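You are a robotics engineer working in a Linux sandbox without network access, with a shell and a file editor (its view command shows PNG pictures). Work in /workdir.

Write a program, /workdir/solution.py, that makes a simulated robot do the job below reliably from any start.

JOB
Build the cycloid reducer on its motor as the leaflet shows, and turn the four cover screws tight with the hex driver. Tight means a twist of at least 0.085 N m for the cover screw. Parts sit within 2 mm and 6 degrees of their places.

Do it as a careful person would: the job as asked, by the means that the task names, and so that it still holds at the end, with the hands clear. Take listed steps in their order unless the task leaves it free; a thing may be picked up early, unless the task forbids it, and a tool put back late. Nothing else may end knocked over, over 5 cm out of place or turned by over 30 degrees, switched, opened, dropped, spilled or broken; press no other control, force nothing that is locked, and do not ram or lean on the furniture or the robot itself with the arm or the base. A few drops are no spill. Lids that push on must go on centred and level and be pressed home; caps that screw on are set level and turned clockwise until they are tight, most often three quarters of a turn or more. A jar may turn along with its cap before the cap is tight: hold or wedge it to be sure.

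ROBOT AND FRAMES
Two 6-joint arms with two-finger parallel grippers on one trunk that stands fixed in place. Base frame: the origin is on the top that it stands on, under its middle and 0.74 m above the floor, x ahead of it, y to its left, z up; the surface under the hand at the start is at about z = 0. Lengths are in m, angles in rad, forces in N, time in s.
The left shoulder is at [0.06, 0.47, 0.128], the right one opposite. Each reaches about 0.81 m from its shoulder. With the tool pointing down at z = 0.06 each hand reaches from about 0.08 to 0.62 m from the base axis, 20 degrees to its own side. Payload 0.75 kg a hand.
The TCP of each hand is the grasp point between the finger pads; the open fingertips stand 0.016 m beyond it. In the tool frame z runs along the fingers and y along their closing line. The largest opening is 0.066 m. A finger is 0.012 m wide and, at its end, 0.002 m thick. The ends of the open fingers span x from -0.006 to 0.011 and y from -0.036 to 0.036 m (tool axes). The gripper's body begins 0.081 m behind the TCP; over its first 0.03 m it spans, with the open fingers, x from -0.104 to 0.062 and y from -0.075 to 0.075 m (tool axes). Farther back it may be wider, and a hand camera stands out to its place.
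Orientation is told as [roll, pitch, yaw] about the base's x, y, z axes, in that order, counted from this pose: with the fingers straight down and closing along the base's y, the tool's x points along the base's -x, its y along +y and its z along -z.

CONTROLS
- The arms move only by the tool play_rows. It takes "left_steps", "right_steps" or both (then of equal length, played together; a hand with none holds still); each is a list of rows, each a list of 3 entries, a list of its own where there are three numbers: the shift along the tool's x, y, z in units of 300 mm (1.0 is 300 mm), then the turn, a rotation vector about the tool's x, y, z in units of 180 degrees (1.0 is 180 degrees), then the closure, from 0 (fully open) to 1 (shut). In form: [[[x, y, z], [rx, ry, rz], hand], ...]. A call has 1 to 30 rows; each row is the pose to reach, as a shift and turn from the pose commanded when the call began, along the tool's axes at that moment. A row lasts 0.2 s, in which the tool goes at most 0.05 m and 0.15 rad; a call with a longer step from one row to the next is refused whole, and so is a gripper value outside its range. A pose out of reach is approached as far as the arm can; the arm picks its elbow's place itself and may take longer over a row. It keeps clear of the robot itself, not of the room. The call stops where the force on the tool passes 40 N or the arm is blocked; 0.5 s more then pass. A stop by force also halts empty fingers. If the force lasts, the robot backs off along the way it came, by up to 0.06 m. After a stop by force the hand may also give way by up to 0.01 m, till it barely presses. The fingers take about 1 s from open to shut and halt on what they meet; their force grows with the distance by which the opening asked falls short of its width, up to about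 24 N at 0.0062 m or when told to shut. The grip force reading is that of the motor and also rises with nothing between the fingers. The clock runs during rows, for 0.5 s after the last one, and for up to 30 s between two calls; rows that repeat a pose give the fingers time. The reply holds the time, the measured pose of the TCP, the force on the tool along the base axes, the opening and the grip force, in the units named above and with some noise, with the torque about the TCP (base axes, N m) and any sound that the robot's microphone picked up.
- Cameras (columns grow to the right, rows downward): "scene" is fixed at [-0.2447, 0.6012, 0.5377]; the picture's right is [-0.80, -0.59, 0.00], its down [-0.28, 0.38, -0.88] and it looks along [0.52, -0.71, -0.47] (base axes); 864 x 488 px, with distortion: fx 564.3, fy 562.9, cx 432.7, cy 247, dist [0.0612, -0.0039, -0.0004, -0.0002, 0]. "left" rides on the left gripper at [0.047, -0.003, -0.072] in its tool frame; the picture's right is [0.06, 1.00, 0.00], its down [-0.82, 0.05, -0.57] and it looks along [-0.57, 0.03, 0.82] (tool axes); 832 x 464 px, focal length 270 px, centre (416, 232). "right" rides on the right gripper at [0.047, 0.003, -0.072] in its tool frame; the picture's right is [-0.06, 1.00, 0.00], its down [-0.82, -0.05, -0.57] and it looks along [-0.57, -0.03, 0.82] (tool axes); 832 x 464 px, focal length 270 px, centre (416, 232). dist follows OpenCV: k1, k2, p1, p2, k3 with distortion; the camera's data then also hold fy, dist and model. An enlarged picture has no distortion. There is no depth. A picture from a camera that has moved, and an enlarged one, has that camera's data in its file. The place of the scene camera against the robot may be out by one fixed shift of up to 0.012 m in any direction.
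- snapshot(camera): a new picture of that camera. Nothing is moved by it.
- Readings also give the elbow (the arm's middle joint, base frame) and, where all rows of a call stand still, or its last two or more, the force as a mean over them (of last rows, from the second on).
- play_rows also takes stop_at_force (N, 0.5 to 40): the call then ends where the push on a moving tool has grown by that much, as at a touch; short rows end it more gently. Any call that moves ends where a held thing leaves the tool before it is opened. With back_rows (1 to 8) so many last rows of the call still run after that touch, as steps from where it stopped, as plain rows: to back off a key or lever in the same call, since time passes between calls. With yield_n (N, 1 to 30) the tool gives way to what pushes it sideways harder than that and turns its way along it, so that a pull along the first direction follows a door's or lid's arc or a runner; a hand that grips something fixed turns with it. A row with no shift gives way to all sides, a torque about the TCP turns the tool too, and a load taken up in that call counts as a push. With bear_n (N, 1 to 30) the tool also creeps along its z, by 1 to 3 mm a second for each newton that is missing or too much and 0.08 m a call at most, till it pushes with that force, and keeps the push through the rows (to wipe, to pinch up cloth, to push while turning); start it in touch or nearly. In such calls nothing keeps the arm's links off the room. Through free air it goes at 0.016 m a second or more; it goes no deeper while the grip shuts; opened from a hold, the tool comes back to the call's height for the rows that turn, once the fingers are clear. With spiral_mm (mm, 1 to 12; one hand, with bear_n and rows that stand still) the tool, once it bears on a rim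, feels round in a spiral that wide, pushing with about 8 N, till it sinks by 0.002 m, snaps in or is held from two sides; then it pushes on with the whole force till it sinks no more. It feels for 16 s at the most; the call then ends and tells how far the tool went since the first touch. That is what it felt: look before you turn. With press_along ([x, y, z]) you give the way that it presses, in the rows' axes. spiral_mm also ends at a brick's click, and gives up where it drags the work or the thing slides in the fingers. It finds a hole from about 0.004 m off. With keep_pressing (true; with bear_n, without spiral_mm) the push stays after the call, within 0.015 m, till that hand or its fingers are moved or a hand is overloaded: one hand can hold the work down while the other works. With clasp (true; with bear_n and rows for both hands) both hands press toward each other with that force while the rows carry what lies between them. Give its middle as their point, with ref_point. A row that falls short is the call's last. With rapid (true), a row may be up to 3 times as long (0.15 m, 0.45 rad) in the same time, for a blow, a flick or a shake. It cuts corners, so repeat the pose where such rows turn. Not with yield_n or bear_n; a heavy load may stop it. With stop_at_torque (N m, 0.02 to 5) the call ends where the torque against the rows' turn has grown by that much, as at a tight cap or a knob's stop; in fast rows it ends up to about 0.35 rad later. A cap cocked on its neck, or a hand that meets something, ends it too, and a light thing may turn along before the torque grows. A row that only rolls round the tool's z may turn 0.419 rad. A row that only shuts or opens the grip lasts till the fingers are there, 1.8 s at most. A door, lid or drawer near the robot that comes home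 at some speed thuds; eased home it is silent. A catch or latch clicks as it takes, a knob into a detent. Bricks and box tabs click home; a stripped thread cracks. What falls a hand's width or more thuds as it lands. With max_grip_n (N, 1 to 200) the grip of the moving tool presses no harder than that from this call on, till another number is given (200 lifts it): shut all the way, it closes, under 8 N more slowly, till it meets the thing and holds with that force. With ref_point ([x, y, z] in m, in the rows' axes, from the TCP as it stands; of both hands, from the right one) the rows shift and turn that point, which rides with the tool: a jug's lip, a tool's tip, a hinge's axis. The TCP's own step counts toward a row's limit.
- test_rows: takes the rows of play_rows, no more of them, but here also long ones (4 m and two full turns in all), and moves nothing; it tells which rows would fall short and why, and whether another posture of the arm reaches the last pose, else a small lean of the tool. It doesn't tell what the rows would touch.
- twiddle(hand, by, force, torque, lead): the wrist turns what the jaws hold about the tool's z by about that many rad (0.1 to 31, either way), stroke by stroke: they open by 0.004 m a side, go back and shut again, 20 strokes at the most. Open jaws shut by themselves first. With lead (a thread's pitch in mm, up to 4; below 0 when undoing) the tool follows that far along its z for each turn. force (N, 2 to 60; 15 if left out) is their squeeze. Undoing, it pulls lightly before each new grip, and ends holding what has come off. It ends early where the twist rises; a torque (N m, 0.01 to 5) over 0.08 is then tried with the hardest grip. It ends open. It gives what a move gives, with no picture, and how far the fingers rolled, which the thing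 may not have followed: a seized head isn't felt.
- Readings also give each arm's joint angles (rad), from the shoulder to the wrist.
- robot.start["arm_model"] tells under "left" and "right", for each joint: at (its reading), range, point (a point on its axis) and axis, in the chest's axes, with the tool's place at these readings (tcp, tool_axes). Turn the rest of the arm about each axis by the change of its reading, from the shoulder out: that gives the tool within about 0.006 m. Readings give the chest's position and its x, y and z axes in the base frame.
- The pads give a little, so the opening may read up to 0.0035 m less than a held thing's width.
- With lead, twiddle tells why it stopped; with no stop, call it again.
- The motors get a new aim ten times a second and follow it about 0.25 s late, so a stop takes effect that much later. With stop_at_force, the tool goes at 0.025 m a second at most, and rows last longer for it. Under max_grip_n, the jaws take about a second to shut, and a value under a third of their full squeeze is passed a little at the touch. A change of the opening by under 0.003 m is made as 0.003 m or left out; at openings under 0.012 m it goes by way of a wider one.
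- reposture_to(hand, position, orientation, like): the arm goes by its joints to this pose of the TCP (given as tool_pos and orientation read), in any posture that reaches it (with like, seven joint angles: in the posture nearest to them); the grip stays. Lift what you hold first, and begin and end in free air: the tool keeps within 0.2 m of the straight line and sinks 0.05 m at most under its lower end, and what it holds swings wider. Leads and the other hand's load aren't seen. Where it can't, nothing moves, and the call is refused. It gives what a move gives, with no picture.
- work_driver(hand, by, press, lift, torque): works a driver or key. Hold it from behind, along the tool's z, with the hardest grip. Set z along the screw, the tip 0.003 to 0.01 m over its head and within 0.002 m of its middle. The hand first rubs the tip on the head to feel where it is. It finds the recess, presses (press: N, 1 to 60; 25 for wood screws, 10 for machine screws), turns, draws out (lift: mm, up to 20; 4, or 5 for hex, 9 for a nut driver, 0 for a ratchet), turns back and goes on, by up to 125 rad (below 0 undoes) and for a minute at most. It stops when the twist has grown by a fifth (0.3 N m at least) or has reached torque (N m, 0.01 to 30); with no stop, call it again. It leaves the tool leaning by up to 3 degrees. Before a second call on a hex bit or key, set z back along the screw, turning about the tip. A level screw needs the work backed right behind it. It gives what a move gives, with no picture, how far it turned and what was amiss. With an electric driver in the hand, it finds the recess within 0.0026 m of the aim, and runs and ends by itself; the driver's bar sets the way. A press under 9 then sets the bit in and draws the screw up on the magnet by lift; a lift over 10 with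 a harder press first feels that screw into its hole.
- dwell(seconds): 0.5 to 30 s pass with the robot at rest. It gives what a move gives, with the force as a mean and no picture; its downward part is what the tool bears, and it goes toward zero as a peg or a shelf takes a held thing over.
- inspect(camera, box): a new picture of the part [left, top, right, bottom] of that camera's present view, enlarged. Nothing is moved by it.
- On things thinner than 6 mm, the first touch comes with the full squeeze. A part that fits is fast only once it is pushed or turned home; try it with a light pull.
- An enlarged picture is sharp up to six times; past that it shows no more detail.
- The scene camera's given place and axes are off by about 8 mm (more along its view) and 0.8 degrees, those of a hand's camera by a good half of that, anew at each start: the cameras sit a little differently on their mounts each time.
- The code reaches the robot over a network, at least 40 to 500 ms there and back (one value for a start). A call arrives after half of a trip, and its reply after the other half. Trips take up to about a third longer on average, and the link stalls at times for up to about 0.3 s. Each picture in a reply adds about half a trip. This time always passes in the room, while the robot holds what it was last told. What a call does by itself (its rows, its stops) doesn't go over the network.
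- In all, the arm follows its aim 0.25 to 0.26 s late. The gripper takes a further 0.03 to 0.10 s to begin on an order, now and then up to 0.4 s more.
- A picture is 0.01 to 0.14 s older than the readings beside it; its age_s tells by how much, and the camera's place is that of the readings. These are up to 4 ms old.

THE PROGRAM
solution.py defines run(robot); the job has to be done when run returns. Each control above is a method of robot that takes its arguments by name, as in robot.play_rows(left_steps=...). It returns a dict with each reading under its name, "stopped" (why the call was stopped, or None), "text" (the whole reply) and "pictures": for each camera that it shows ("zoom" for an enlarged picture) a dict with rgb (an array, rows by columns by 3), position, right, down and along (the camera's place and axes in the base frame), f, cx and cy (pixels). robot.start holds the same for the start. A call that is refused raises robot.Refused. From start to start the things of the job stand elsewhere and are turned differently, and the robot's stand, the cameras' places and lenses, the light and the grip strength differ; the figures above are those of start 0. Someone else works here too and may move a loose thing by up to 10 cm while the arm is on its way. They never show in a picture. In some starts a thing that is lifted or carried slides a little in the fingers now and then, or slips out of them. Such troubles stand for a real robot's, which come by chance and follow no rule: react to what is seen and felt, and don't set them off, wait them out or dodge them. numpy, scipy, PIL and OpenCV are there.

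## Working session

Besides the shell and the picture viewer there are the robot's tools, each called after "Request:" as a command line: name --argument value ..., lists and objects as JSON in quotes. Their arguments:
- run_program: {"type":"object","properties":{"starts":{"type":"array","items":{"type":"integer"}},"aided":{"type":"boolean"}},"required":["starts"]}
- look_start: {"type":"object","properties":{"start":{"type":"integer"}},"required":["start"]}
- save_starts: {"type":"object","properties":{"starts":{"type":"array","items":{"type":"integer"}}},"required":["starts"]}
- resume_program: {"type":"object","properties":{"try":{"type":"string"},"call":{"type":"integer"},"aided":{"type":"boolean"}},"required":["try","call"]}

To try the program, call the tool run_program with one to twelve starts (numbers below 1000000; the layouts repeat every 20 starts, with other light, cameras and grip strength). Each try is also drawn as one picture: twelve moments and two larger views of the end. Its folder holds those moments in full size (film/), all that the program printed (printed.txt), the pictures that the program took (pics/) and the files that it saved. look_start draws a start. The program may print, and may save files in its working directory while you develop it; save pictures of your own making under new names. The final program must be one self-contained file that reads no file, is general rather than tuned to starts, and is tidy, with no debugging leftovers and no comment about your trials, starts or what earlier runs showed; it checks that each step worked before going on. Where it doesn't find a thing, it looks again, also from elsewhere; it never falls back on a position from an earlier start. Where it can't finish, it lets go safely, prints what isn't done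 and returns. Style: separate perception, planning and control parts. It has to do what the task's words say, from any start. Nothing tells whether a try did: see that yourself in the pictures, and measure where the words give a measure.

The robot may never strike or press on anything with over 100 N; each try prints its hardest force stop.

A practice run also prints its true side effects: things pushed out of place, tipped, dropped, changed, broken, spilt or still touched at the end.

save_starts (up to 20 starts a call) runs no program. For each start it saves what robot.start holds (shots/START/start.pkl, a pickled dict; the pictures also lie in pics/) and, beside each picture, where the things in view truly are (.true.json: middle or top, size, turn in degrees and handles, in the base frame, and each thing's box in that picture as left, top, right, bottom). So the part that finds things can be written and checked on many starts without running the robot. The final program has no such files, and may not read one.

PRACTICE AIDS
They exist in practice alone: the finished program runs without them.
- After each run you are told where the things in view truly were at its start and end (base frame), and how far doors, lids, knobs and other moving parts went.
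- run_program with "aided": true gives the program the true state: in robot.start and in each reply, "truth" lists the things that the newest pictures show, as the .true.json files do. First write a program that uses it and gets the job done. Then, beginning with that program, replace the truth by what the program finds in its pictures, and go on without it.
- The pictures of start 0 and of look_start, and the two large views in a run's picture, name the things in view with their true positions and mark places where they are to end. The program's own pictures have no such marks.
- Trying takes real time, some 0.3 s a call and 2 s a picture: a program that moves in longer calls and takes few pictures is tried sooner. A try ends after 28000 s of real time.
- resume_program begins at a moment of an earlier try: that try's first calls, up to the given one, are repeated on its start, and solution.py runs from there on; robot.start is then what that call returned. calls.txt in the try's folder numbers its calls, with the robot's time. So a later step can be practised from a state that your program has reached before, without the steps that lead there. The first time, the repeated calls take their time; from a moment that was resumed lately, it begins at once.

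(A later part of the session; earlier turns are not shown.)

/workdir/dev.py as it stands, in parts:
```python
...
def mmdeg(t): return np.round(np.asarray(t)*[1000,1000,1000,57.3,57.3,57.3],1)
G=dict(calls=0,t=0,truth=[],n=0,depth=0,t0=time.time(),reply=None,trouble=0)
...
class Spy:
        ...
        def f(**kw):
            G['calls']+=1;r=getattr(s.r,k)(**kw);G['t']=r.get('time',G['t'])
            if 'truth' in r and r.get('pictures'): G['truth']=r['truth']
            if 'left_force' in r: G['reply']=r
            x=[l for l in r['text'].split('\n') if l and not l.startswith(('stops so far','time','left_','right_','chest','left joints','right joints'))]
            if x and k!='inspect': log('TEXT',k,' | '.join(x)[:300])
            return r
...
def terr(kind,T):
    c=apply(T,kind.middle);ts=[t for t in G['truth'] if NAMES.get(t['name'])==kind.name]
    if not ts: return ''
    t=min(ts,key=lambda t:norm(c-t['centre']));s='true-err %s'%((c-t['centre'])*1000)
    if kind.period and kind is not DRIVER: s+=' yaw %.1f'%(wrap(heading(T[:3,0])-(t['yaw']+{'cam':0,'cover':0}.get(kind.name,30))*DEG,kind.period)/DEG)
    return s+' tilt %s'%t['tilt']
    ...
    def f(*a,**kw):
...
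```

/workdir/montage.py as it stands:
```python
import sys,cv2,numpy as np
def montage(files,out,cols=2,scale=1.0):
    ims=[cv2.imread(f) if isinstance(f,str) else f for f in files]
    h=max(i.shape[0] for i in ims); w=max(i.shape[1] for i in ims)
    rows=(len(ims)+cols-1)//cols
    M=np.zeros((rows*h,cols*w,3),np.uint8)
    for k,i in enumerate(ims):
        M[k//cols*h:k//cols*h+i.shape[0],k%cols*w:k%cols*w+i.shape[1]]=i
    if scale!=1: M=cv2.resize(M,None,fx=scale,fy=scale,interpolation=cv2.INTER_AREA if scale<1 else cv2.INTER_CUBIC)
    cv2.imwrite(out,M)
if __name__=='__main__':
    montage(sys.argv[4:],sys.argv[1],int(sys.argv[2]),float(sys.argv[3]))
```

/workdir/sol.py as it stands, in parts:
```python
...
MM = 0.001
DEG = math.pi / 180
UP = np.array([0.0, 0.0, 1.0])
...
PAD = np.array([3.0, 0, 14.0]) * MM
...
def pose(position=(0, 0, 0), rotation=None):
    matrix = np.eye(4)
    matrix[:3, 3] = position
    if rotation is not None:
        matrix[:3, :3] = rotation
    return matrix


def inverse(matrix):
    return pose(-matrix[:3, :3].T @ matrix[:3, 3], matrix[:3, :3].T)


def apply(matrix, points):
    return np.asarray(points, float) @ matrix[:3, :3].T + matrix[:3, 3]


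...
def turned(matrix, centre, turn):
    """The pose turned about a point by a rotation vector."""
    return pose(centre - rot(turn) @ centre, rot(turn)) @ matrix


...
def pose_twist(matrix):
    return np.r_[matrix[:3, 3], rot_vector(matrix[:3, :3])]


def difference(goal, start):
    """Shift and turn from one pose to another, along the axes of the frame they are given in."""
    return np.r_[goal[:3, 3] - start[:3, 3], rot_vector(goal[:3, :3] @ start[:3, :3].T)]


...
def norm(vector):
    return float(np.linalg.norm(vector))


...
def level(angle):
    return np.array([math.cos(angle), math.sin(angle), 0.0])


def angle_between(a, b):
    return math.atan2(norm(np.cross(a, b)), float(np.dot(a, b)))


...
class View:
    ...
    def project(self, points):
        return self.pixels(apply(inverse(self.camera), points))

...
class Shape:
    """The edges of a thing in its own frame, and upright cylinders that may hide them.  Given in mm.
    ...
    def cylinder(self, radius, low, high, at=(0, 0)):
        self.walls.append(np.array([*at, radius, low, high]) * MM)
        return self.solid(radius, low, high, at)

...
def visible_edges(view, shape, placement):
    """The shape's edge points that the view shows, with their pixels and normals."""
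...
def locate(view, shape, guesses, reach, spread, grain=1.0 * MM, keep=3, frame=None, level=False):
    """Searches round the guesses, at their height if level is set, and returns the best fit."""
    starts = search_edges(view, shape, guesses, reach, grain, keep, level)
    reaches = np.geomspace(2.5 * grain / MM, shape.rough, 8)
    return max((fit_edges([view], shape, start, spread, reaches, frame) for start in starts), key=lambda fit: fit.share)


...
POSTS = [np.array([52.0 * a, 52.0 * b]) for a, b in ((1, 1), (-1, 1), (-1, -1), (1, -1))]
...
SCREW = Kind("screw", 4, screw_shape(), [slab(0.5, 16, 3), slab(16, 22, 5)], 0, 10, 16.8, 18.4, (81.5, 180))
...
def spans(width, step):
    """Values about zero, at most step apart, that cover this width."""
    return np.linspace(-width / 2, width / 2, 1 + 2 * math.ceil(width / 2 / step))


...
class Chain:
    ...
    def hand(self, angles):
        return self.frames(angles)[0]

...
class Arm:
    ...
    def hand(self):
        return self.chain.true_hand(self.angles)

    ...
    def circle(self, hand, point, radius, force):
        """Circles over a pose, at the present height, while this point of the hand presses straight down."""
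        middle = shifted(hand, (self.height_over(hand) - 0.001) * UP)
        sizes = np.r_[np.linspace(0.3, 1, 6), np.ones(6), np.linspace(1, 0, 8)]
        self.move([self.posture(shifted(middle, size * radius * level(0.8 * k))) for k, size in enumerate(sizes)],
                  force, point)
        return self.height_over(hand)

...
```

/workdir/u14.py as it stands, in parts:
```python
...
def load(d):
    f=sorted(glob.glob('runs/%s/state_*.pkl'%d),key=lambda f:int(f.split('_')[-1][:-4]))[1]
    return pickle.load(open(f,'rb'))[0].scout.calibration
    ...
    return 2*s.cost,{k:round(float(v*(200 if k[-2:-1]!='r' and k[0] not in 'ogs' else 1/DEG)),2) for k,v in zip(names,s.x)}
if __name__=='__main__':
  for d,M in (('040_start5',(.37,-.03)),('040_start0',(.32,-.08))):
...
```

```bash
cd /workdir; cut -c1-170 runs/046_start7/log.txt | head -150
```

```text
[526 0s] fit ===== screw 0
[529 744s]  086_fallen_screw 0.98/182 [ 0.3  1.  -1.1 -0.  -0.   4.8] true-err [-4.  -2.4 -0.6] tilt 81 0.1s
[529 744s]  take right screw at [ 338. -154.    5.] lean 40 cost 0.0
[532 750s]   087_resting_screw 0.99/102 [ 0.3 -0.3 -0.6 -0.  -0.  -0. ] true-err [-3.7 -2.8 -0.1] tilt 81 0.0s
[535 754s]   sink -> [ 0.  -0.3 -0.5 -0.1 -0.1 -0.1] trim [-0.6 -0.2  0.4]
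[540 760s]   lower -> [-0.1  0.   0.6  0.2  0.1  0.2] F[-1.2, -2.0, 6.3]
[542 762s]  take -> w 8.7
[543 768s]  insert right lean 42
[544 768s]   088_held_screw 0.96/53 [ 0.8  0.5 -0.9  0.1  0.4 -0. ] true-err [-3.3 -2.5 -1.4] tilt 3 0.0s
[545 768s]   089_assembly 0.56/482 [-0.5 -0.2  0.6  0.2  0.5 -0.1]  0.3s
[548 771s]   sink -> [ 0.4 -0.6 -0.  -0.1 -0.  -0.1] trim [ 0.4 -0.8 -0.7]
[552 776s]   lower -> [ 0.7 -0.4  0.   0.  -0.  -0.3] F[1.1, 2.0, 3.6]
[556 779s]  090_seated_screw 0.83/193 [-0.3  0.4 -1.5 -0.4  0.2  0. ] true-err [-4.4 -2.5 -1.5] tilt 0 0.0s
[556 779s] fit ===== screw 1
[560 788s]  091_fallen_screw 0.98/175 [ 1.   0.6 -1.  -0.   0.   0.8] true-err [-4.2 -2.8 -0.5] tilt 81 0.1s
[560 788s]  take right screw at [ 447. -196.    5.] lean 40 cost 0.0
[563 793s]   092_resting_screw 0.99/104 [ 0.2 -0.2 -0.5 -0.   0.  -0.2] true-err [-4. -3. -0.] tilt 81 0.0s
[566 797s]   sink -> [ 0.1  0.4  0.3  0.1 -0.1  0. ] trim [-0.6 -0.   0.6]
[571 802s]   lower -> [-0.5  0.4  0.3  0.1 -0.   0.1] F[0.2, 0.4, 4.2]
[573 805s]  take -> w 8.7
[574 812s]  insert right lean 41
[575 812s]   093_held_screw 1.00/51 [ 1.5  1.   0.5 -0.2  0.4 -0.1] true-err [-2.5 -2.5  0.1] tilt 0 0.0s
[576 812s]   094_assembly 0.59/269 [-0.9  0.1 -1.4  0.2  0.6 -0.8]  0.3s
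[579 816s]   sink -> [-0.3 -0.2  0.6 -0.   0.  -0.1] trim [ 0.  -0.3 -1.3]
[581 818s]   lower -> [ 0.   1.1  9.6  0.5 -0.3  0.2] F[-2.2, -3.1, 7.3]
[583 819s]   095_held_screw 1.00/51 [ 0.  -0.  -0.1 -0.3  0.5  0. ] true-err [-2.9 -2.3  0.2] tilt 1 0.0s
[584 819s]   096_assembly 0.49/254 [-0.8 -0.2 -0.8  0.3  0.2 -0.5]  0.3s
[587 822s]   sink -> [-1.  -0.7 -0.2 -0.2  0.3 -0. ] trim [-0.2  0.6  0.4]
[589 825s]   lower -> [ 0.8  1.   8.6  0.3 -0.5 -0.2] F[-0.2, -2.0, 4.3]
[591 826s]   097_held_screw 1.00/51 [-0.  -0.  -0.1 -0.3  0.4  0. ] true-err [-2.7 -2.6  0.3] tilt 0 0.0s
[592 826s]   098_assembly 0.54/254 [-0.8  0.  -1.4  0.2  0.6 -0.6]  0.3s
[595 830s]   sink -> [ 0.5 -0.1  2.8 -0.1 -0.  -0. ] trim [-0.3 -0.  -0.4]
[599 834s]   lower -> [ 0.8 -0.  -0.1 -0.  -0.1 -0.2] F[0.9, 2.5, 5.8]
[603 838s]  099_seated_screw 0.86/193 [-0.6  0.4  0.4 -0.3 -0.   0. ] true-err [-4.1 -2.8 -1.3] tilt 0 0.0s
[603 838s] fit ===== screw 2
[606 845s]  100_fallen_screw 0.97/174 [ 0.1  0.9 -0.3 -0.   0.   3.8] true-err [-4.2 -1.5  0.3] tilt 81 0.1s
[606 845s]  take right screw at [141. -52.   5.] lean 40 cost 0.0
[609 850s]   101_resting_screw 0.98/103 [ 0.1  0.  -0.6 -0.   0.   0.1] true-err [-4.1 -1.5 -0. ] tilt 81 0.0s
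[612 854s]   sink -> [-0.4  1.5  0.7  0.6  0.   0.1] trim [ 0.4 -0.3  0.1]
[617 860s]   lower -> [-0.1  1.1  0.2  0.3  0.  -0. ] F[-2.1, 0.4, 6.0]
[619 862s]  take -> w 8.7
[620 868s]  insert right lean 41
[621 868s]   102_held_screw 0.94/52 [-0.3  0.7 -1.1 -0.6 -0.2 -0.1] true-err [-3.6 -3.3 -1.7] tilt 1 0.0s
[622 868s]   103_assembly 0.65/377 [-0.6 -0.6 -1.7 -0.   0.4 -0.7]  0.3s
[625 872s]   sink -> [ 0.7 -0.   1.3 -0.1 -0.2  0.1] trim [ 0.  -0.   0.4]
[629 876s]   lower -> [-0.3  0.4  1.2  0.2  0.2  0.1] F[1.0, 1.3, 4.9]
[633 880s]  104_seated_screw 0.88/192 [-0.4 -0.2 -0.1 -0.1 -0.6  0. ] true-err [-3.8 -2.5 -1.5] tilt 0 0.1s
[633 880s] fit ===== screw 3
[636 887s]  105_fallen_screw 0.99/184 [ 0.3  0.4 -0.9 -0.  -0.  -1.4] true-err [-3.9 -2.  -0.4] tilt 81 0.1s
[636 887s]  take right screw at [ 258. -108.    5.] lean 0 cost 0.0
[639 893s]   106_resting_screw 0.97/163 [-0.2  0.3 -0.7 -0.  -0.   0. ] true-err [-4.2 -1.7 -0.1] tilt 81 0.0s
[642 897s]   sink -> [-0.1 -0.1  0.5 -0.2  0.1 -0. ] trim [0.1 0.1 0.2]
[647 902s]   lower -> [ 0.5  0.3 -0.4  0.1 -0.2 -0.1] F[0.5, -1.8, 1.7]
[649 905s]  take -> w 8.9
[649 905s]  set_down [ 350.6 -134.6    2.9]
[653 911s]   sink -> [-0.4 -0.4 -0.8 -0.2  0.1 -0. ] trim [0.2 0.7 0.4]
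[656 914s]   lower -> [-0.2  0.  -0.8 -0.   0.1  0. ] F[2.0, 1.4, 8.4]
[662 923s]  107_fallen_screw 0.97/207 [-0.1 -0.4 -0.6 -0.  -0.   0.9] true-err [-4.1 -2.4 -0.1] tilt 81 0.1s
[662 923s]  take right screw at [ 360. -140.    5.] lean 40 cost 0.0
[665 929s]   108_resting_screw 0.98/105 [ 0.5 -0.  -0.8 -0.  -0.  -0.1] true-err [-3.6 -2.5 -0.3] tilt 81 0.0s
[668 933s]   sink -> [-0.3 -0.3 -0.1 -0.3  0.3 -0.1] trim [0.3 0.3 0.6]
[673 939s]   lower -> [ 0.9 -0.3  0.7  0.  -0.3  0. ] F[0.6, -0.1, 3.8]
[675 941s]  take -> w 8.9
[676 946s]  insert right lean 42
[677 946s]   109_held_screw 0.98/52 [ 0.9 -0.3 -0.6  0.4  0.5 -0.1] true-err [-3.8 -1.8 -0.7] tilt 2 0.0s
[678 946s]   110_assembly 0.55/886 [-1.1  0.5  0.3  0.2  0.3 -0.3]  0.4s
[681 949s]   sink -> [-0.6  1.2  0.2  0.1  0.3  0.3] trim [-0.2  0.2  1.8]
[684 953s]   lower -> [-0.5 -0.2  7.   0.  -0.6  0.2] F[-1.0, 6.1, 10.3]
[686 954s]   111_held_screw 0.98/52 [ 0.1 -0.  -0.5  0.1  0.1 -0.1] true-err [-3.7 -2.6 -0.9] tilt 2 0.0s
[687 954s]   112_assembly 0.54/876 [-1.2  0.1  0.7  0.2  0.4 -0.2]  0.3s
[690 958s]   sink -> [ 0.3 -0.1 -1.2 -0.1 -0.2 -0.1] trim [ 0.7 -0.5  0.3]
[693 962s]   lower -> [ 0.1 -0.3  5.9  0.  -0.3  0.2] F[-0.7, -0.2, 8.7]
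[695 963s]   113_held_screw 0.98/52 [ 0.7 -0.9 -1.3  0.5  0.5  0. ] true-err [-3.2 -3.4 -2.6] tilt 3 0.0s
[696 963s]   114_assembly 0.53/876 [-1.6  0.5  1.   0.2  0.4 -0.2]  0.4s
[699 966s]   sink -> [-0.2  1.   2.8  0.2  0.1  0.2] trim [-0.3  0.6  0.4]
[703 971s]   lower -> [ 0.3  0.5  4.3  0.3 -0.8  0. ] F[-0.9, 8.5, 11.3]
[705 972s]   115_held_screw 1.00/52 [ 0.1 -0.1 -1.4  0.5  0.8 -0. ] true-err [-2.6 -3.3 -4.5] tilt 2 0.0s
[706 972s]   116_assembly 0.55/876 [-1.2  0.1  0.5  0.1  0.4 -0.3]  0.4s
[709 976s]   sink -> [ 0.4 -0.3  0.5 -0.1  0.1 -0.2] trim [-0.6  0.3  0.6]
[713 980s]   lower -> [ 0.4  0.   3.7 -0.  -0.4 -0.1] F[-0.6, -5.2, 5.9]
[715 982s]   117_held_screw 0.97/62 [-0.   0.  -1.2  1.1  1.1 -0. ] true-err [-2.6 -2.8 -5.2] tilt 3 0.0s
[716 982s]   118_assembly 0.53/879 [-1.6  0.5  0.9  0.2  0.5 -0.2]  0.4s
[719 985s]   sink -> [ 0.4  0.4  1.7 -0.3 -0.1 -0. ] trim [ 0.  -0.2 -0.7]
[723 990s]   lower -> [ 0.4 -0.5  1.6 -0.1 -0.2 -0.1] F[-0.7, 1.1, 7.1]
[727 993s]  119_seated_screw 0.26/194 [ 0.4  0.6  0.5 -1.   0.7  0. ] true-err [-15.9  -4.3  -1.4] tilt 80 0.1s
[727 993s] TROUBLE Trouble('the screw is not on its seat')
[756 1027s] find_parts -> {'screw': 1}
[756 1027s] fit ===== screw 3
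[759 1035s]  120_fallen_screw 0.96/196 [12.4  4.2 -2.2 20.  79.8 26.9] true-err [-3.3 -2.5 -0.1] tilt 80 0.1s
[759 1035s]  take right screw at [276. -32.  97.] lean 32 cost 0.4
[762 1041s]   121_resting_screw 0.97/121 [-0.3  0.3  0.2  0.  -0.  -0. ] true-err [-3.6 -2.2  0. ] tilt 80 0.1s
[765 1044s]   sink -> [-0.2 -0.3 -0.6 -0.1 -0.1 -0.2] trim [-0.4  0.6  1.5]
[768 1048s]   lower -> [ 0.4  0.9  9.1  0.4 -0.3  0.1] F[3.2, 4.3, 3.5]
[768 1048s] TROUBLE Trouble('the fingers met something above the screw')
[796 1082s] find_parts -> {'screw': 1}
[796 1082s] fit ===== screw 3
[799 1090s]  122_fallen_screw 0.94/206 [ 0.3  0.2 -0.2 -0.   0.1  0.3] true-err [-3.3 -2.  -0.2] tilt 80 0.1s
[799 1090s]  take right screw at [276. -31.  97.] lean 0 cost 0.0
[802 1095s]   123_resting_screw 0.96/181 [ 0.1 -0.9 -0.  -0.   0.  -0.1] true-err [-3.2 -2.9 -0.2] tilt 80 0.0s
[805 1098s]   sink -> [0.1 0.5 0.5 0.1 0.1 0.1] trim [-0.2 -0.2 -0.7]
[810 1104s]   lower -> [-0.3 -0.5 -1.6  0.2 -0.   0.1] F[0.1, 2.0, 0.0]
[812 1106s]  take -> w 8.7
[812 1106s]  set_down [90.6 85.4  2.9]
[816 1113s]   sink -> [-0.3 -1.2 -3.4  0.1  0.  -0.1] trim [0.5 0.3 0.3]
[818 1116s]   lower -> [-0.   0.4 -0.5  0.3 -0.   0. ] F[0.9, 6.0, 9.2]
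[824 1125s]  124_fallen_screw 0.96/174 [-0.3  0.4 -0.1 -0.  -0.  -0.2] true-err [-3.3 -1.6  0.5] tilt 81 0.1s
[824 1125s]  take left screw at [100.  80.   5.] lean 40 cost 0.0
[829 1141s]   125_resting_screw 0.99/105 [ 0.  -2.1  0.1 -0.  -0.  -0.2] true-err [-3.3 -3.6  0.6] tilt 81 0.0s
[832 1144s]   sink -> [-0.5 -0.7  0.1  0.1  0.1  0.1] trim [ 0.3  0.  -0.2]
[837 1150s]   lower -> [-0.7 -0.2  0.3 -0.1  0.3  0.2] F[1.9, -4.7, 7.0]
[839 1153s]  take -> w 8.6
[840 1158s]  insert left lean 42
[841 1158s]   126_held_screw 0.94/51 [ 1.  -0.5 -1.1  0.1  0.7  0.1] true-err [-3.4 -3.4  1. ] tilt 3 0.0s
[842 1158s]   127_assembly 0.62/1040 [-0.6 -0.4  0.2 -0.2  0.3 -0.1]  0.4s
[845 1161s]   sink -> [ 0.   0.5 -0.7  0.3 -0.  -0. ] trim [ 0.1 -0.3 -1. ]
[847 1164s]   lower -> [ 1.5 -0.7  8.6 -0.3 -0.8 -0.5] F[-1.1, 9.6, 3.6]
[849 1165s]   128_held_screw 0.98/52 [ 0.5  0.6 -0.7 -0.1  0.8 -0.1] true-err [-2.9 -3.4  0.2] tilt 1 0.0s
[850 1165s]   129_assembly 0.63/1066 [-0.8 -0.4  0.4 -0.1  0.3 -0. ]  0.4s
[853 1169s]   sink -> [-0.5  0.2 -2.3  0.3  0.   0.2] trim [-0.   0.  -1.1]
[855 1171s]   lower -> [ 0.4 -1.4  8.  -0.2 -0.9 -0.3] F[-1.3, -3.9, 9.1]
[857 1172s]   130_held_screw 0.87/52 [-0.2  0.1 -1.1 -0.1  0.4 -0.1] true-err [-2.1 -3.  -0.9] tilt 1 0.0s
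[858 1172s]   131_assembly 0.63/1074 [-0.4 -0.3  0.6 -0.2  0.3 -0.1]  0.4s
[861 1176s]   sink -> [ 0.3  0.4  1.1  0.2  0.  -0. ] trim [ 0.4 -0.6 -2.7]
[864 1180s]   lower -> [ 0.9 -1.3  6.5 -0.3 -0.5 -0.3] F[-1.4, -0.6, 10.1]
[866 1181s]   132_held_screw 0.79/67 [ 0.6 -0.4 -1.3 -0.6  2.7 -0.1] true-err [-1.8 -2.7 -2.2] tilt 1 0.0s
[867 1181s]   133_assembly 0.63/1048 [-0.4 -0.6  0.4 -0.2  0.3 -0.1]  0.4s
[870 1185s]   sink -> [-0.  -0.1 -2.5  0.4  0.   0. ] trim [ 0.6 -0.4 -1.1]
[873 1188s]   lower -> [ 1.1 -0.3  5.2  0.  -0.8 -0.1] F[-1.5, -3.8, 9.0]
[875 1190s]   134_held_screw 0.95/75 [ 0.6 -0.2 -1.5 -0.5  1.4 -0. ] true-err [-0.6 -3.5 -3.7] tilt 1 0.0s
[876 1190s]   135_assembly 0.64/1024 [-0.5 -0.5  0.3 -0.2  0.4 -0. ]  0.4s
[879 1193s]   sink -> [-0.6 -0.3 -0.1 -0.2  0.1  0. ] trim [ 0.3 -0.7 -0.6]
[883 1198s]   lower -> [ 0.4 -0.7  3.8 -0.4 -0.9 -0.3] F[-0.6, -6.2, 10.5]
[885 1199s]   136_held_screw 0.94/79 [ 0.5 -0.1 -1.2 -0.4  0.9  0. ] true-err [ 0.1 -3.4 -4.2] tilt 2 0.0s
[886 1199s]   137_assembly 0.64/1033 [-0.5 -0.4  0.3 -0.2  0.4 -0.1]  0.4s
[889 1203s]   sink -> [ 0.2 -0.4  0.8  0.   0.   0.1] trim [ 0.   0.2 -1.7]
[893 1208s]   lower -> [ 0.6 -0.8  2.7 -0.1 -0.6 -0.1] F[-0.9, -2.0, 7.1]
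[897 1211s]  138_seated_screw 0.30/194 [-0.  -0.3  0.4  0.  -0.  -0. ] true-err [-0.2 -0.8 -8.7] tilt 0 0.1s
[897 1211s] TROUBLE Trouble('the screw is not on its seat')
[925 1246s] find_parts -> {'screw': 1}
[925 1246s] fit ===== screw 3
[927 1249s]  139_fallen_screw 0.76/58 [  -3.8    0.8    0.7   -1.3 -180.     0.2] true-err [-2.8  0.8 -3.5] tilt 0 0.1s
[927 1249s] TROUBLE Trouble('no way to bring the screw to its seat')
[953 1279s] find_parts -> {'screw': 1}
[953 1279s] fit ===== screw 3
[956 1286s]  140_fallen_screw 0.70/67 [   2.    -3.9    1.9   -0.    -0.  -180. ] true-err [-0.8 -3.1 -1.6] tilt 0 0.1s
[956 1286s] TROUBLE Trouble('no way to bring the screw to its seat')
[982 1315s] find_parts -> {'screw': 1}
[982 1315s] fit ===== screw 3
[985 1322s]  141_fallen_screw 0.89/64 [ -3.3  -2.2   0.8   0.    0.  180. ] true-err [-4.1 -5.3 -0.7] tilt 0 0.1s
[985 1322s] TROUBLE Trouble('no way to bring the screw to its seat')
```

```bash
cd /workdir; D=runs/046_start7/fits; python3 montage.py v/m.png 4 0.5 $D/088_held*.jpg $D/109_held*.jpg $D/113_held*.jpg $D/117_held*.jpg $D/126_held*.jpg $D/130_held*.jpg $D/134_held*.jpg $D/136_held*.jpg $D/110_ass*.jpg $D/127_ass*.jpg $D/094_ass*.jpg $D/138*.jpg
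```

```text
(no output)
```

View /workdir/v/m.png

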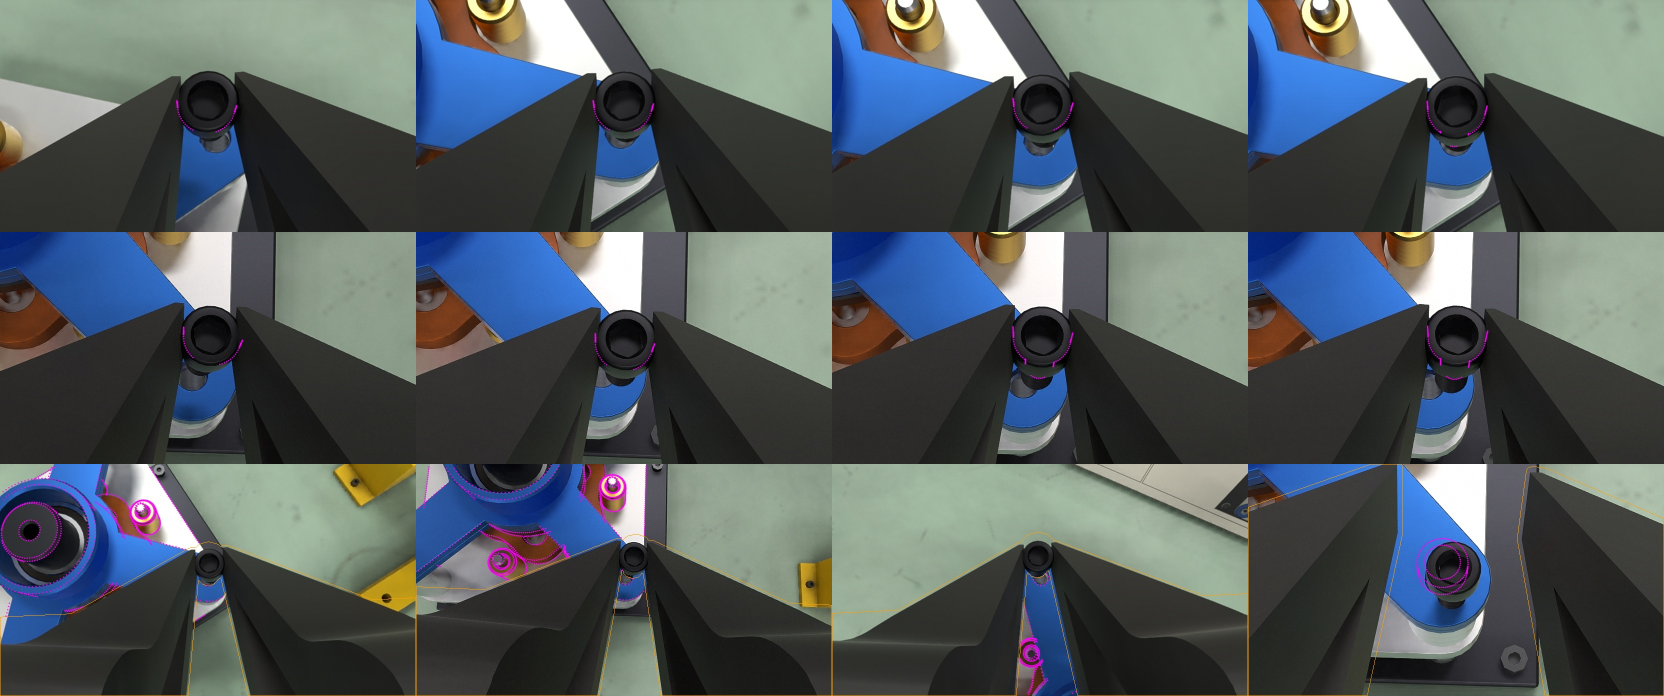

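```bash
cd /workdir; cat > u25.py <<'E'
from dev import *
import glob
D='runs/046_start7/fits/'
ims=[]
for n in (88,93,97,102,109,111,126,128):
    name,a,kw,P,tr=pickle.load(open(glob.glob(D+'%03d_held*.pkl'%n)[0],'rb'))
    _,a2,_,M,_=pickle.load(open(glob.glob(D+'%03d_ass*.pkl'%(n+1))[0],'rb'))
    v=a[0];im=v.rgb[...,::-1].astype(float);im=(255*(im/255)**0.6).astype(np.uint8)
    c=v.project(apply(P,0.018*UP));x0,y0=int(c[0]-130),int(c[1]-110)
    im=cv2.resize(im[max(y0,0):y0+290,x0:x0+260],None,fx=1.6,fy=1.6,interpolation=cv2.INTER_CUBIC)
    def dots(pts,col):
        for u in v.project(pts): cv2.circle(im,tuple(np.round(((u-(x0,max(y0,0)))*1.6-.5)*16).astype(int).tolist()),12,col,-1,cv2.LINE_AA,4)
    k=min(POSTS,key=lambda p:norm(apply(M,[*p*MM,0])[:2]-P[:2,3]))
    ring=np.array([level(t) for t in np.linspace(0,6.28,24)])
    dots(apply(M,ring*3.3*MM+[*k*MM,0.0328]),(0,255,255))
    dots(apply(P,ring*4.85*MM+0.0215*UP),(255,0,255));dots(apply(P,ring*2.35*MM),(0,0,255))
    ims.append(im)
    print(n,'view angle',angle_between(P[:3,2],v.camera[:3,3]-P[:3,3])/DEG, v.f, mmdeg(pose_twist(inverse(a[2])@P))[:3])
h=min(i.shape[0] for i in ims);cv2.imwrite('v/m.png',np.vstack([np.hstack([i[:h] for i in ims[k:k+4]]) for k in (0,4)]))
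E
python3 u25.py
```

```text
88 view angle 12.231113364833798 1099.9 [-7.8 -0.3 29.7]
93 view angle 12.828515864338799 1097.2 [-6.4 -0.1 28.7]
97 view angle 13.731297987002371 1091.4 [-6.6 -0.1 28.7]
102 view angle 12.222892062737472 1090.5 [-7.8 -0.1 28.8]
109 view angle 12.68162458362162 1112.5 [-8.7 -0.2 30. ]
111 view angle 12.806673988061444 1120.8 [-9.  -0.3 30.4]
126 view angle 13.525552512213926 1070.9 [-7.9  0.5 29.1]
128 view angle 14.322123489991046 1082.9 [-8.1 -0.1 29.8]
```

View /workdir/v/m.png

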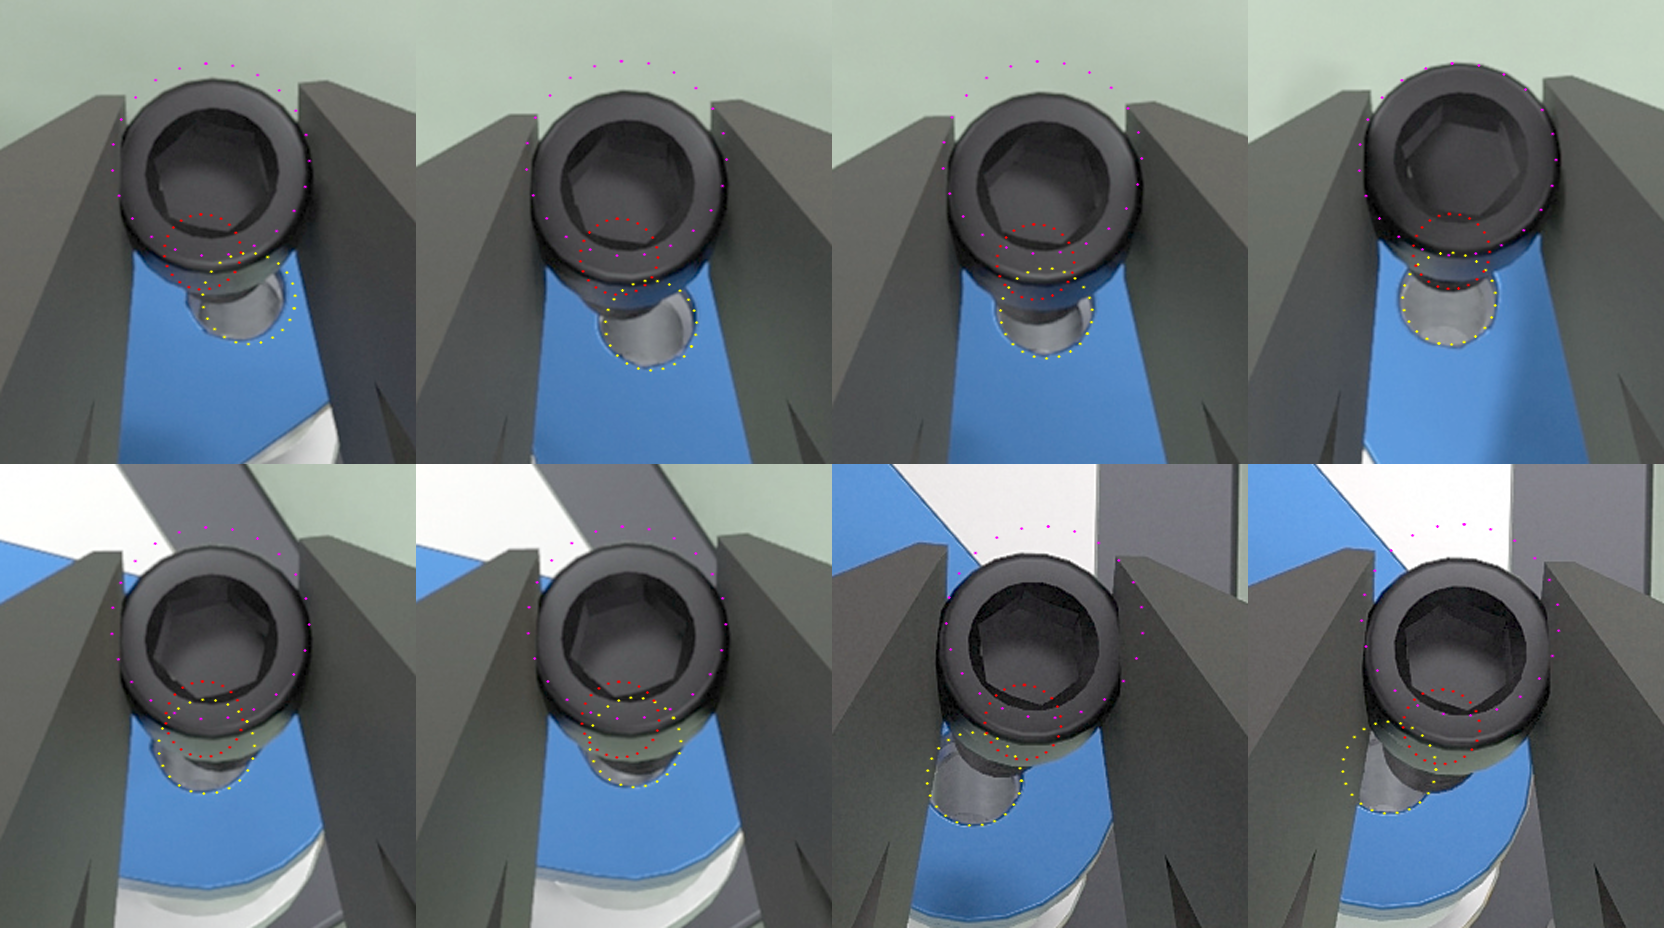

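```bash
cd /workdir; cat > u26.py <<'E'
from dev import *
import glob,sys
D='runs/046_start7/fits/'
def held_shape(R=4.95,zt=21.4,rs=3.45,rt=2.75,z0=0.5,zb=16.2):
    return Shape(0.4).cylinder(R,zb,zt).ring(R,zt).ring(rs,22).ring(R,zb).cylinder(rt,z0,16).ring(rt,z0)
def fit_h(view,hand,held,sh,play=1):
    view.blocked[:]=0
    pads = hand @ pose(PAD)
    guesses = [turned(hand @ held, pads[:3, 3], turn * hand[:3, 1]) for turn in spans(0.24, 0.06)]
    return locate(view, sh, guesses, 0.003 * play, [0.002, 0.0007, 0.002, 0.025, 0.1, 0.025], 0.4*MM, keep=6,frame=pads)
if __name__=='__main__':
  ims=[]
  for n in (88,93,102,109,113,117,126,130,132,134,136,115):
    name,a,kw,P,tr=pickle.load(open(glob.glob(D+'%03d_held*.pkl'%n)[0],'rb'))
    sh=held_shape();v=a[0];t=time.time();f=fit_h(v,a[2],a[3],sh);P=f.pose;t=time.time()-t
    im=v.rgb[...,::-1].astype(float);im=(255*(im/255)**0.6).astype(np.uint8)
    c=v.project(apply(P,0.018*UP));x0,y0=int(c[0]-130),int(c[1]-80)
    im=cv2.resize(im[y0:y0+200,x0:x0+260],None,fx=1.6,fy=1.6,interpolation=cv2.INTER_CUBIC)
    for u in visible_edges(v,sh,P)[1]: cv2.circle(im,tuple(np.round(((u-(x0,y0))*1.6-.5)*16).astype(int).tolist()),10,(255,0,255),-1,cv2.LINE_AA,4)
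    ims.append(im);G['truth']=tr
    print(n,'%.2f/%d'%(f.share,f.count),mmdeg(difference(P,a[2]@a[3])),'tilt %.1f'%(angle_between(P[:3,2],UP)/DEG),terr(SCREW,P),'%.2f'%t)
  h=min(i.shape[0] for i in ims);cv2.imwrite('v/m.png',np.vstack([np.hstack([i[:h] for i in ims[k:k+4]]) for k in (0,4,8)]))
E
python3 u26.py
```

```text
88 0.89/188 [ 4.3  1.4 -5.9  2.3 -7.4  0. ] tilt 8.2 true-err [-1.3 -2.1 -6.5] tilt 3 0.08
93 0.91/188 [ 4.4  3.2 -5.2  5.8 -7.   0.1] tilt 9.1 true-err [-0.9 -1.5 -5.7] tilt 0 0.06
102 0.76/208 [-0.4  0.7 -1.7 -0.6  0.6 -0. ] tilt 0.9 true-err [-3.6 -3.2 -2.4] tilt 1 0.06
109 0.81/208 [-0.  -0.7 -2.2 -1.2  1.  -0. ] tilt 1.6 true-err [-4.4 -2.  -2.2] tilt 2 0.06
113 0.80/210 [-1.2 -0.4 -1.1 -1.3  1.5  0. ] tilt 2.2 true-err [-4.7 -2.7 -2.4] tilt 3 0.06
117 0.82/218 [-2.   1.2  0.5  0.4  1.6  0. ] tilt 1.9 true-err [-4.4 -1.7 -3.5] tilt 3 0.06
126 0.73/210 [ 0.4  0.6 -3.6  2.   0.  -0. ] tilt 2.0 true-err [-3.9 -2.7 -1.6] tilt 3 0.06
130 0.70/217 [-1.5 -0.  -2.4  0.2  1.7 -0. ] tilt 2.0 true-err [-3.1 -3.2 -2.2] tilt 1 0.06
132 0.77/209 [ 1.2 -0.  -4.7  0.6 -2.3  0. ] tilt 1.8 true-err [-1.6 -2.4 -5.5] tilt 1 0.06
134 0.70/232 [-2.2 -0.  -0.1 -0.2  1.3 -0. ] tilt 1.7 true-err [-3.1 -3.3 -2.3] tilt 1 0.06
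136 0.76/212 [ 1.4  1.  -2.9  2.2 -5.2 -0. ] tilt 4.7 true-err [ 0.  -2.7 -6. ] tilt 2 0.06
115 0.81/208 [ 0.2  0.3 -4.1 -0.4 -1.4 -0. ] tilt 1.1 true-err [-2.7 -2.8 -7.3] tilt 2 0.06
```

View /workdir/v/m.png

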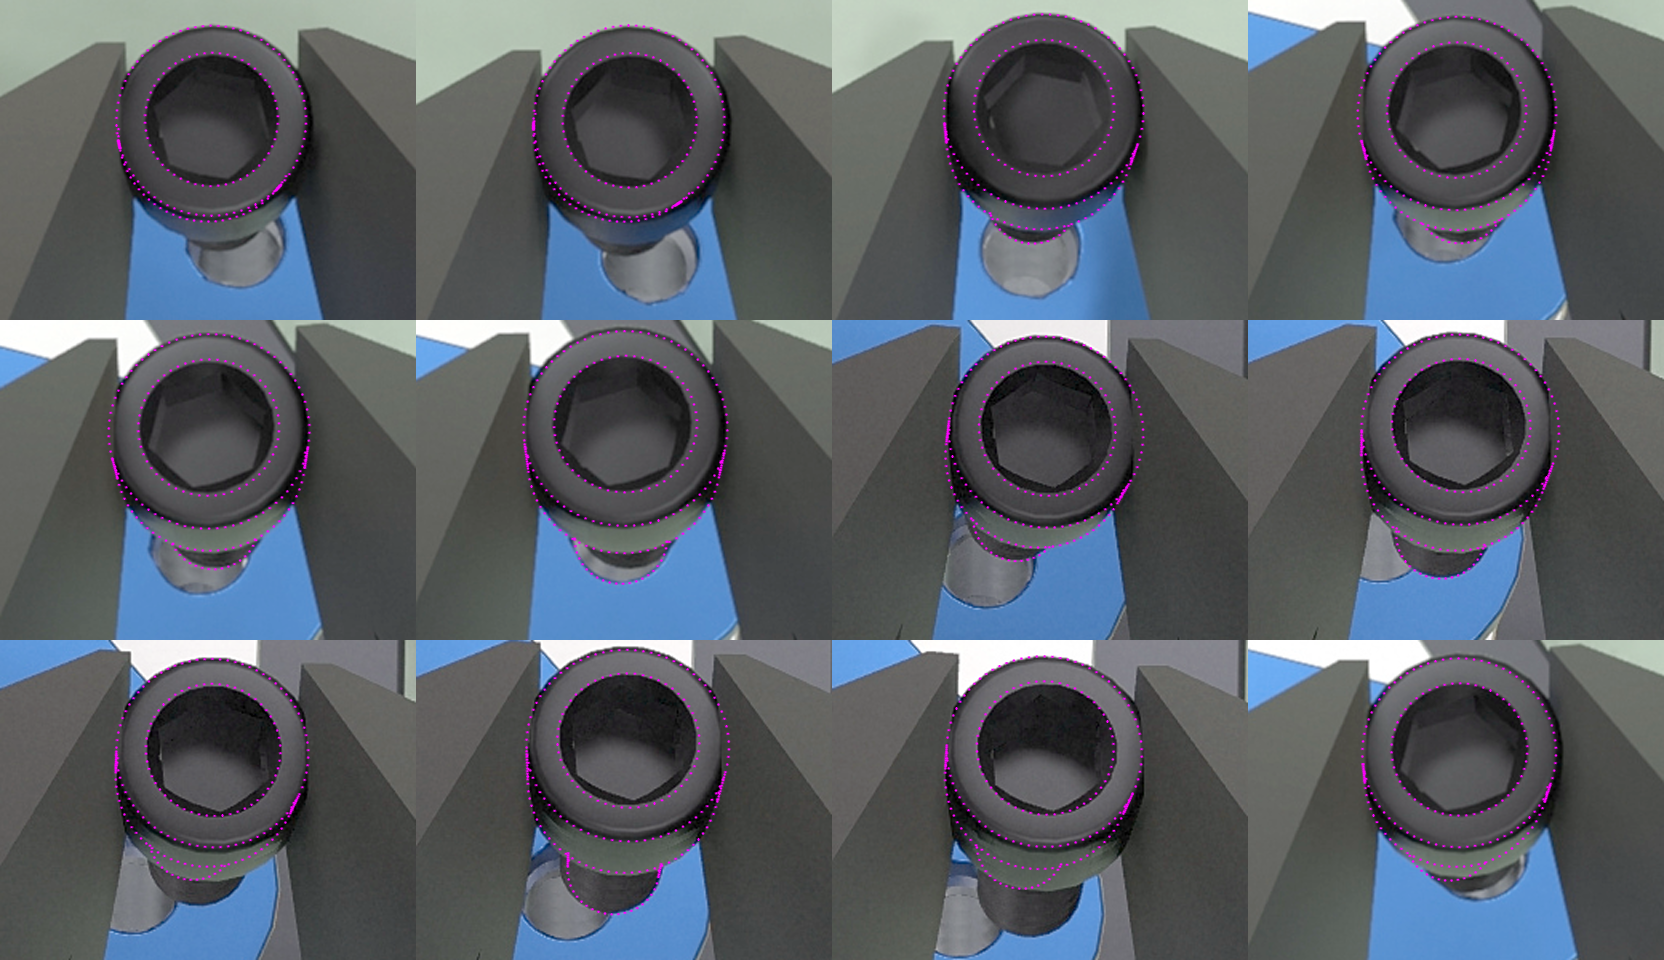

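```bash
cd /workdir; cat > u27.py <<'E'
from u26 import *
def fit_h(view,hand,held,sh,play=1):
    view.blocked[:]=0
    pads = hand @ pose(PAD)
    guesses = [turned(hand @ held, pads[:3, 3], turn * hand[:3, 1]) @ pose(s*UP) for turn in spans(0.1, 0.05) for s in (0,0.003)]
    return locate(view, sh, guesses, 0.003 * play, [0.002, 0.0007, 0.002, 0.025, 0.04, 0.025], 0.3*MM, keep=6,frame=pads)
data=[]
for f in sorted(glob.glob(D+'*_held*.pkl')+glob.glob('runs/044_start16/fits/*held_screw.pkl')): data.append((f,pickle.load(open(f,'rb'))))
import itertools
def ev(**kw):
    sh=held_shape(**kw);r=[fit_h(a[0],a[2],a[3],sh) for _,(n,a,k,P,tr) in data];return r
if __name__=='__main__':
  best=dict(R=4.9,zt=21.4,rs=3.28,rt=2.75,z0=0.5,zb=16.2);sc=lambda r:np.mean([f.share for f in r]);b=sc(ev(**best));print(b)
  for it in range(2):
    for k,d in (('rs',.05),('zt',.3),('zb',.3),('rt',.1),('z0',.5)):
        for s in (1,-1):
            while True:
                t=dict(best);t[k]+=s*d;x=sc(ev(**t))
                if x>b+.002: b,best=x,t
                else: break
    print(b,best)
  ims=[];sh=held_shape(**best)
  for (fn,(n,a,k,P0,tr)),f in zip(data,ev(**best)):
    v=a[0];P=f.pose;im=v.rgb[...,::-1].astype(float);im=(255*(im/255)**0.6).astype(np.uint8)
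    c=v.project(apply(P,0.018*UP));x0,y0=int(c[0]-100),int(c[1]-80)
    im=cv2.resize(im[y0:y0+200,x0:x0+200],None,fx=1.4,fy=1.4,interpolation=cv2.INTER_CUBIC)
    for u in visible_edges(v,sh,P)[1]: cv2.circle(im,tuple(np.round(((u-(x0,y0))*1.4-.5)*16).astype(int).tolist()),8,(255,0,255),-1,cv2.LINE_AA,4)
    ims.append(im);G['truth']=tr
    print(fn[-18:-15],'%.2f/%d'%(f.share,f.count),mmdeg(difference(P,a[2]@a[3])),'tilt %.1f'%(angle_between(P[:3,2],UP)/DEG),terr(SCREW,P))
  ims=ims[:18];cv2.imwrite('v/m.png',np.vstack([np.hstack(ims[k:k+6]) for k in (0,6,12)]))
E
python3 u27.py
```

```text
0.917658021509563
0.917658021509563 {'R': 4.9, 'zt': 21.4, 'rs': 3.28, 'rt': 2.75, 'z0': 0.5, 'zb': 16.2}
0.917658021509563 {'R': 4.9, 'zt': 21.4, 'rs': 3.28, 'rt': 2.75, 'z0': 0.5, 'zb': 16.2}
092 0.96/203 [-1.4 -0.3  1.9  1.7 -0.  -0. ] tilt 1.5 true-err [-19.8  -3.4   0.5] tilt 3
094 0.93/207 [-0.9 -0.4  2.  -0.5  1.5 -0. ] tilt 2.3 true-err [-19.5  -2.4   0.5] tilt 2
096 0.94/209 [-0.6 -0.4  1.4 -0.6  1.1 -0. ] tilt 2.3 true-err [-20.2  -2.4   0.5] tilt 2
088 0.94/203 [ 0.3 -0.4 -0.8 -1.7 -0.6 -0.1] tilt 2.0 true-err [-4.  -3.1 -1.3] tilt 3
093 0.95/204 [ 0.5  0.3 -0.4 -0.2 -0.   0. ] tilt 0.3 true-err [-3.5 -3.2 -0.8] tilt 0
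095 0.97/206 [-1.2 -0.8 -0.9 -0.3  0.3 -0. ] tilt 1.3 true-err [-4.1 -3.  -0.7] tilt 1
097 0.97/206 [-1.2 -0.6 -0.8  0.1 -0.  -0. ] tilt 0.3 true-err [-3.9 -3.3 -0.3] tilt 0
102 0.96/205 [-0.3  0.5 -0.7 -0.4  0.5 -0. ] tilt 0.7 true-err [-3.5 -3.4 -1.3] tilt 1
109 0.94/204 [-0.3 -0.6 -0.9 -1.8  1.1 -0.1] tilt 2.1 true-err [-4.7 -1.9 -1. ] tilt 2
111 0.94/205 [-1.3 -0.4 -0.2 -2.   1.3 -0.1] tilt 2.3 true-err [-4.8 -2.6 -0.6] tilt 2
113 0.95/206 [-1.4 -0.3  0.1 -1.9  1.5  0. ] tilt 2.6 true-err [-4.9 -2.5 -1.2] tilt 3
115 0.95/207 [-1.9  0.6  1.4 -2.   0.9  0.1] tilt 2.0 true-err [-4.4 -2.2 -1.8] tilt 2
117 0.94/211 [-2.3  1.3  2.  -0.2  1.4 -0. ] tilt 1.7 true-err [-4.6 -1.5 -2. ] tilt 3
126 0.88/206 [ 0.2  0.6 -2.5  1.8 -0.2 -0. ] tilt 1.9 true-err [-4.2 -2.6 -0.5] tilt 3
128 0.90/210 [-1.1  1.  -1.5  1.3  0.7 -0.1] tilt 1.3 true-err [-4.4 -3.3 -0.7] tilt 1
130 0.81/211 [-1.9 -0.  -0.6 -0.2  1.1 -0. ] tilt 1.5 true-err [-3.6 -3.1 -0.3] tilt 1
132 0.83/211 [-1.6 -0.2  0.4 -0.3  0.9 -0. ] tilt 1.6 true-err [-3.8 -2.4 -0.5] tilt 1
134 0.86/226 [-2.6  0.   1.6 -0.2  0.9 -0. ] tilt 1.3 true-err [-3.6 -3.2 -0.6] tilt 1
136 0.84/235 [-3.5  0.5  3.1  0.5  1.3 -0. ] tilt 2.1 true-err [-3.6 -2.9  0.1] tilt 2
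```

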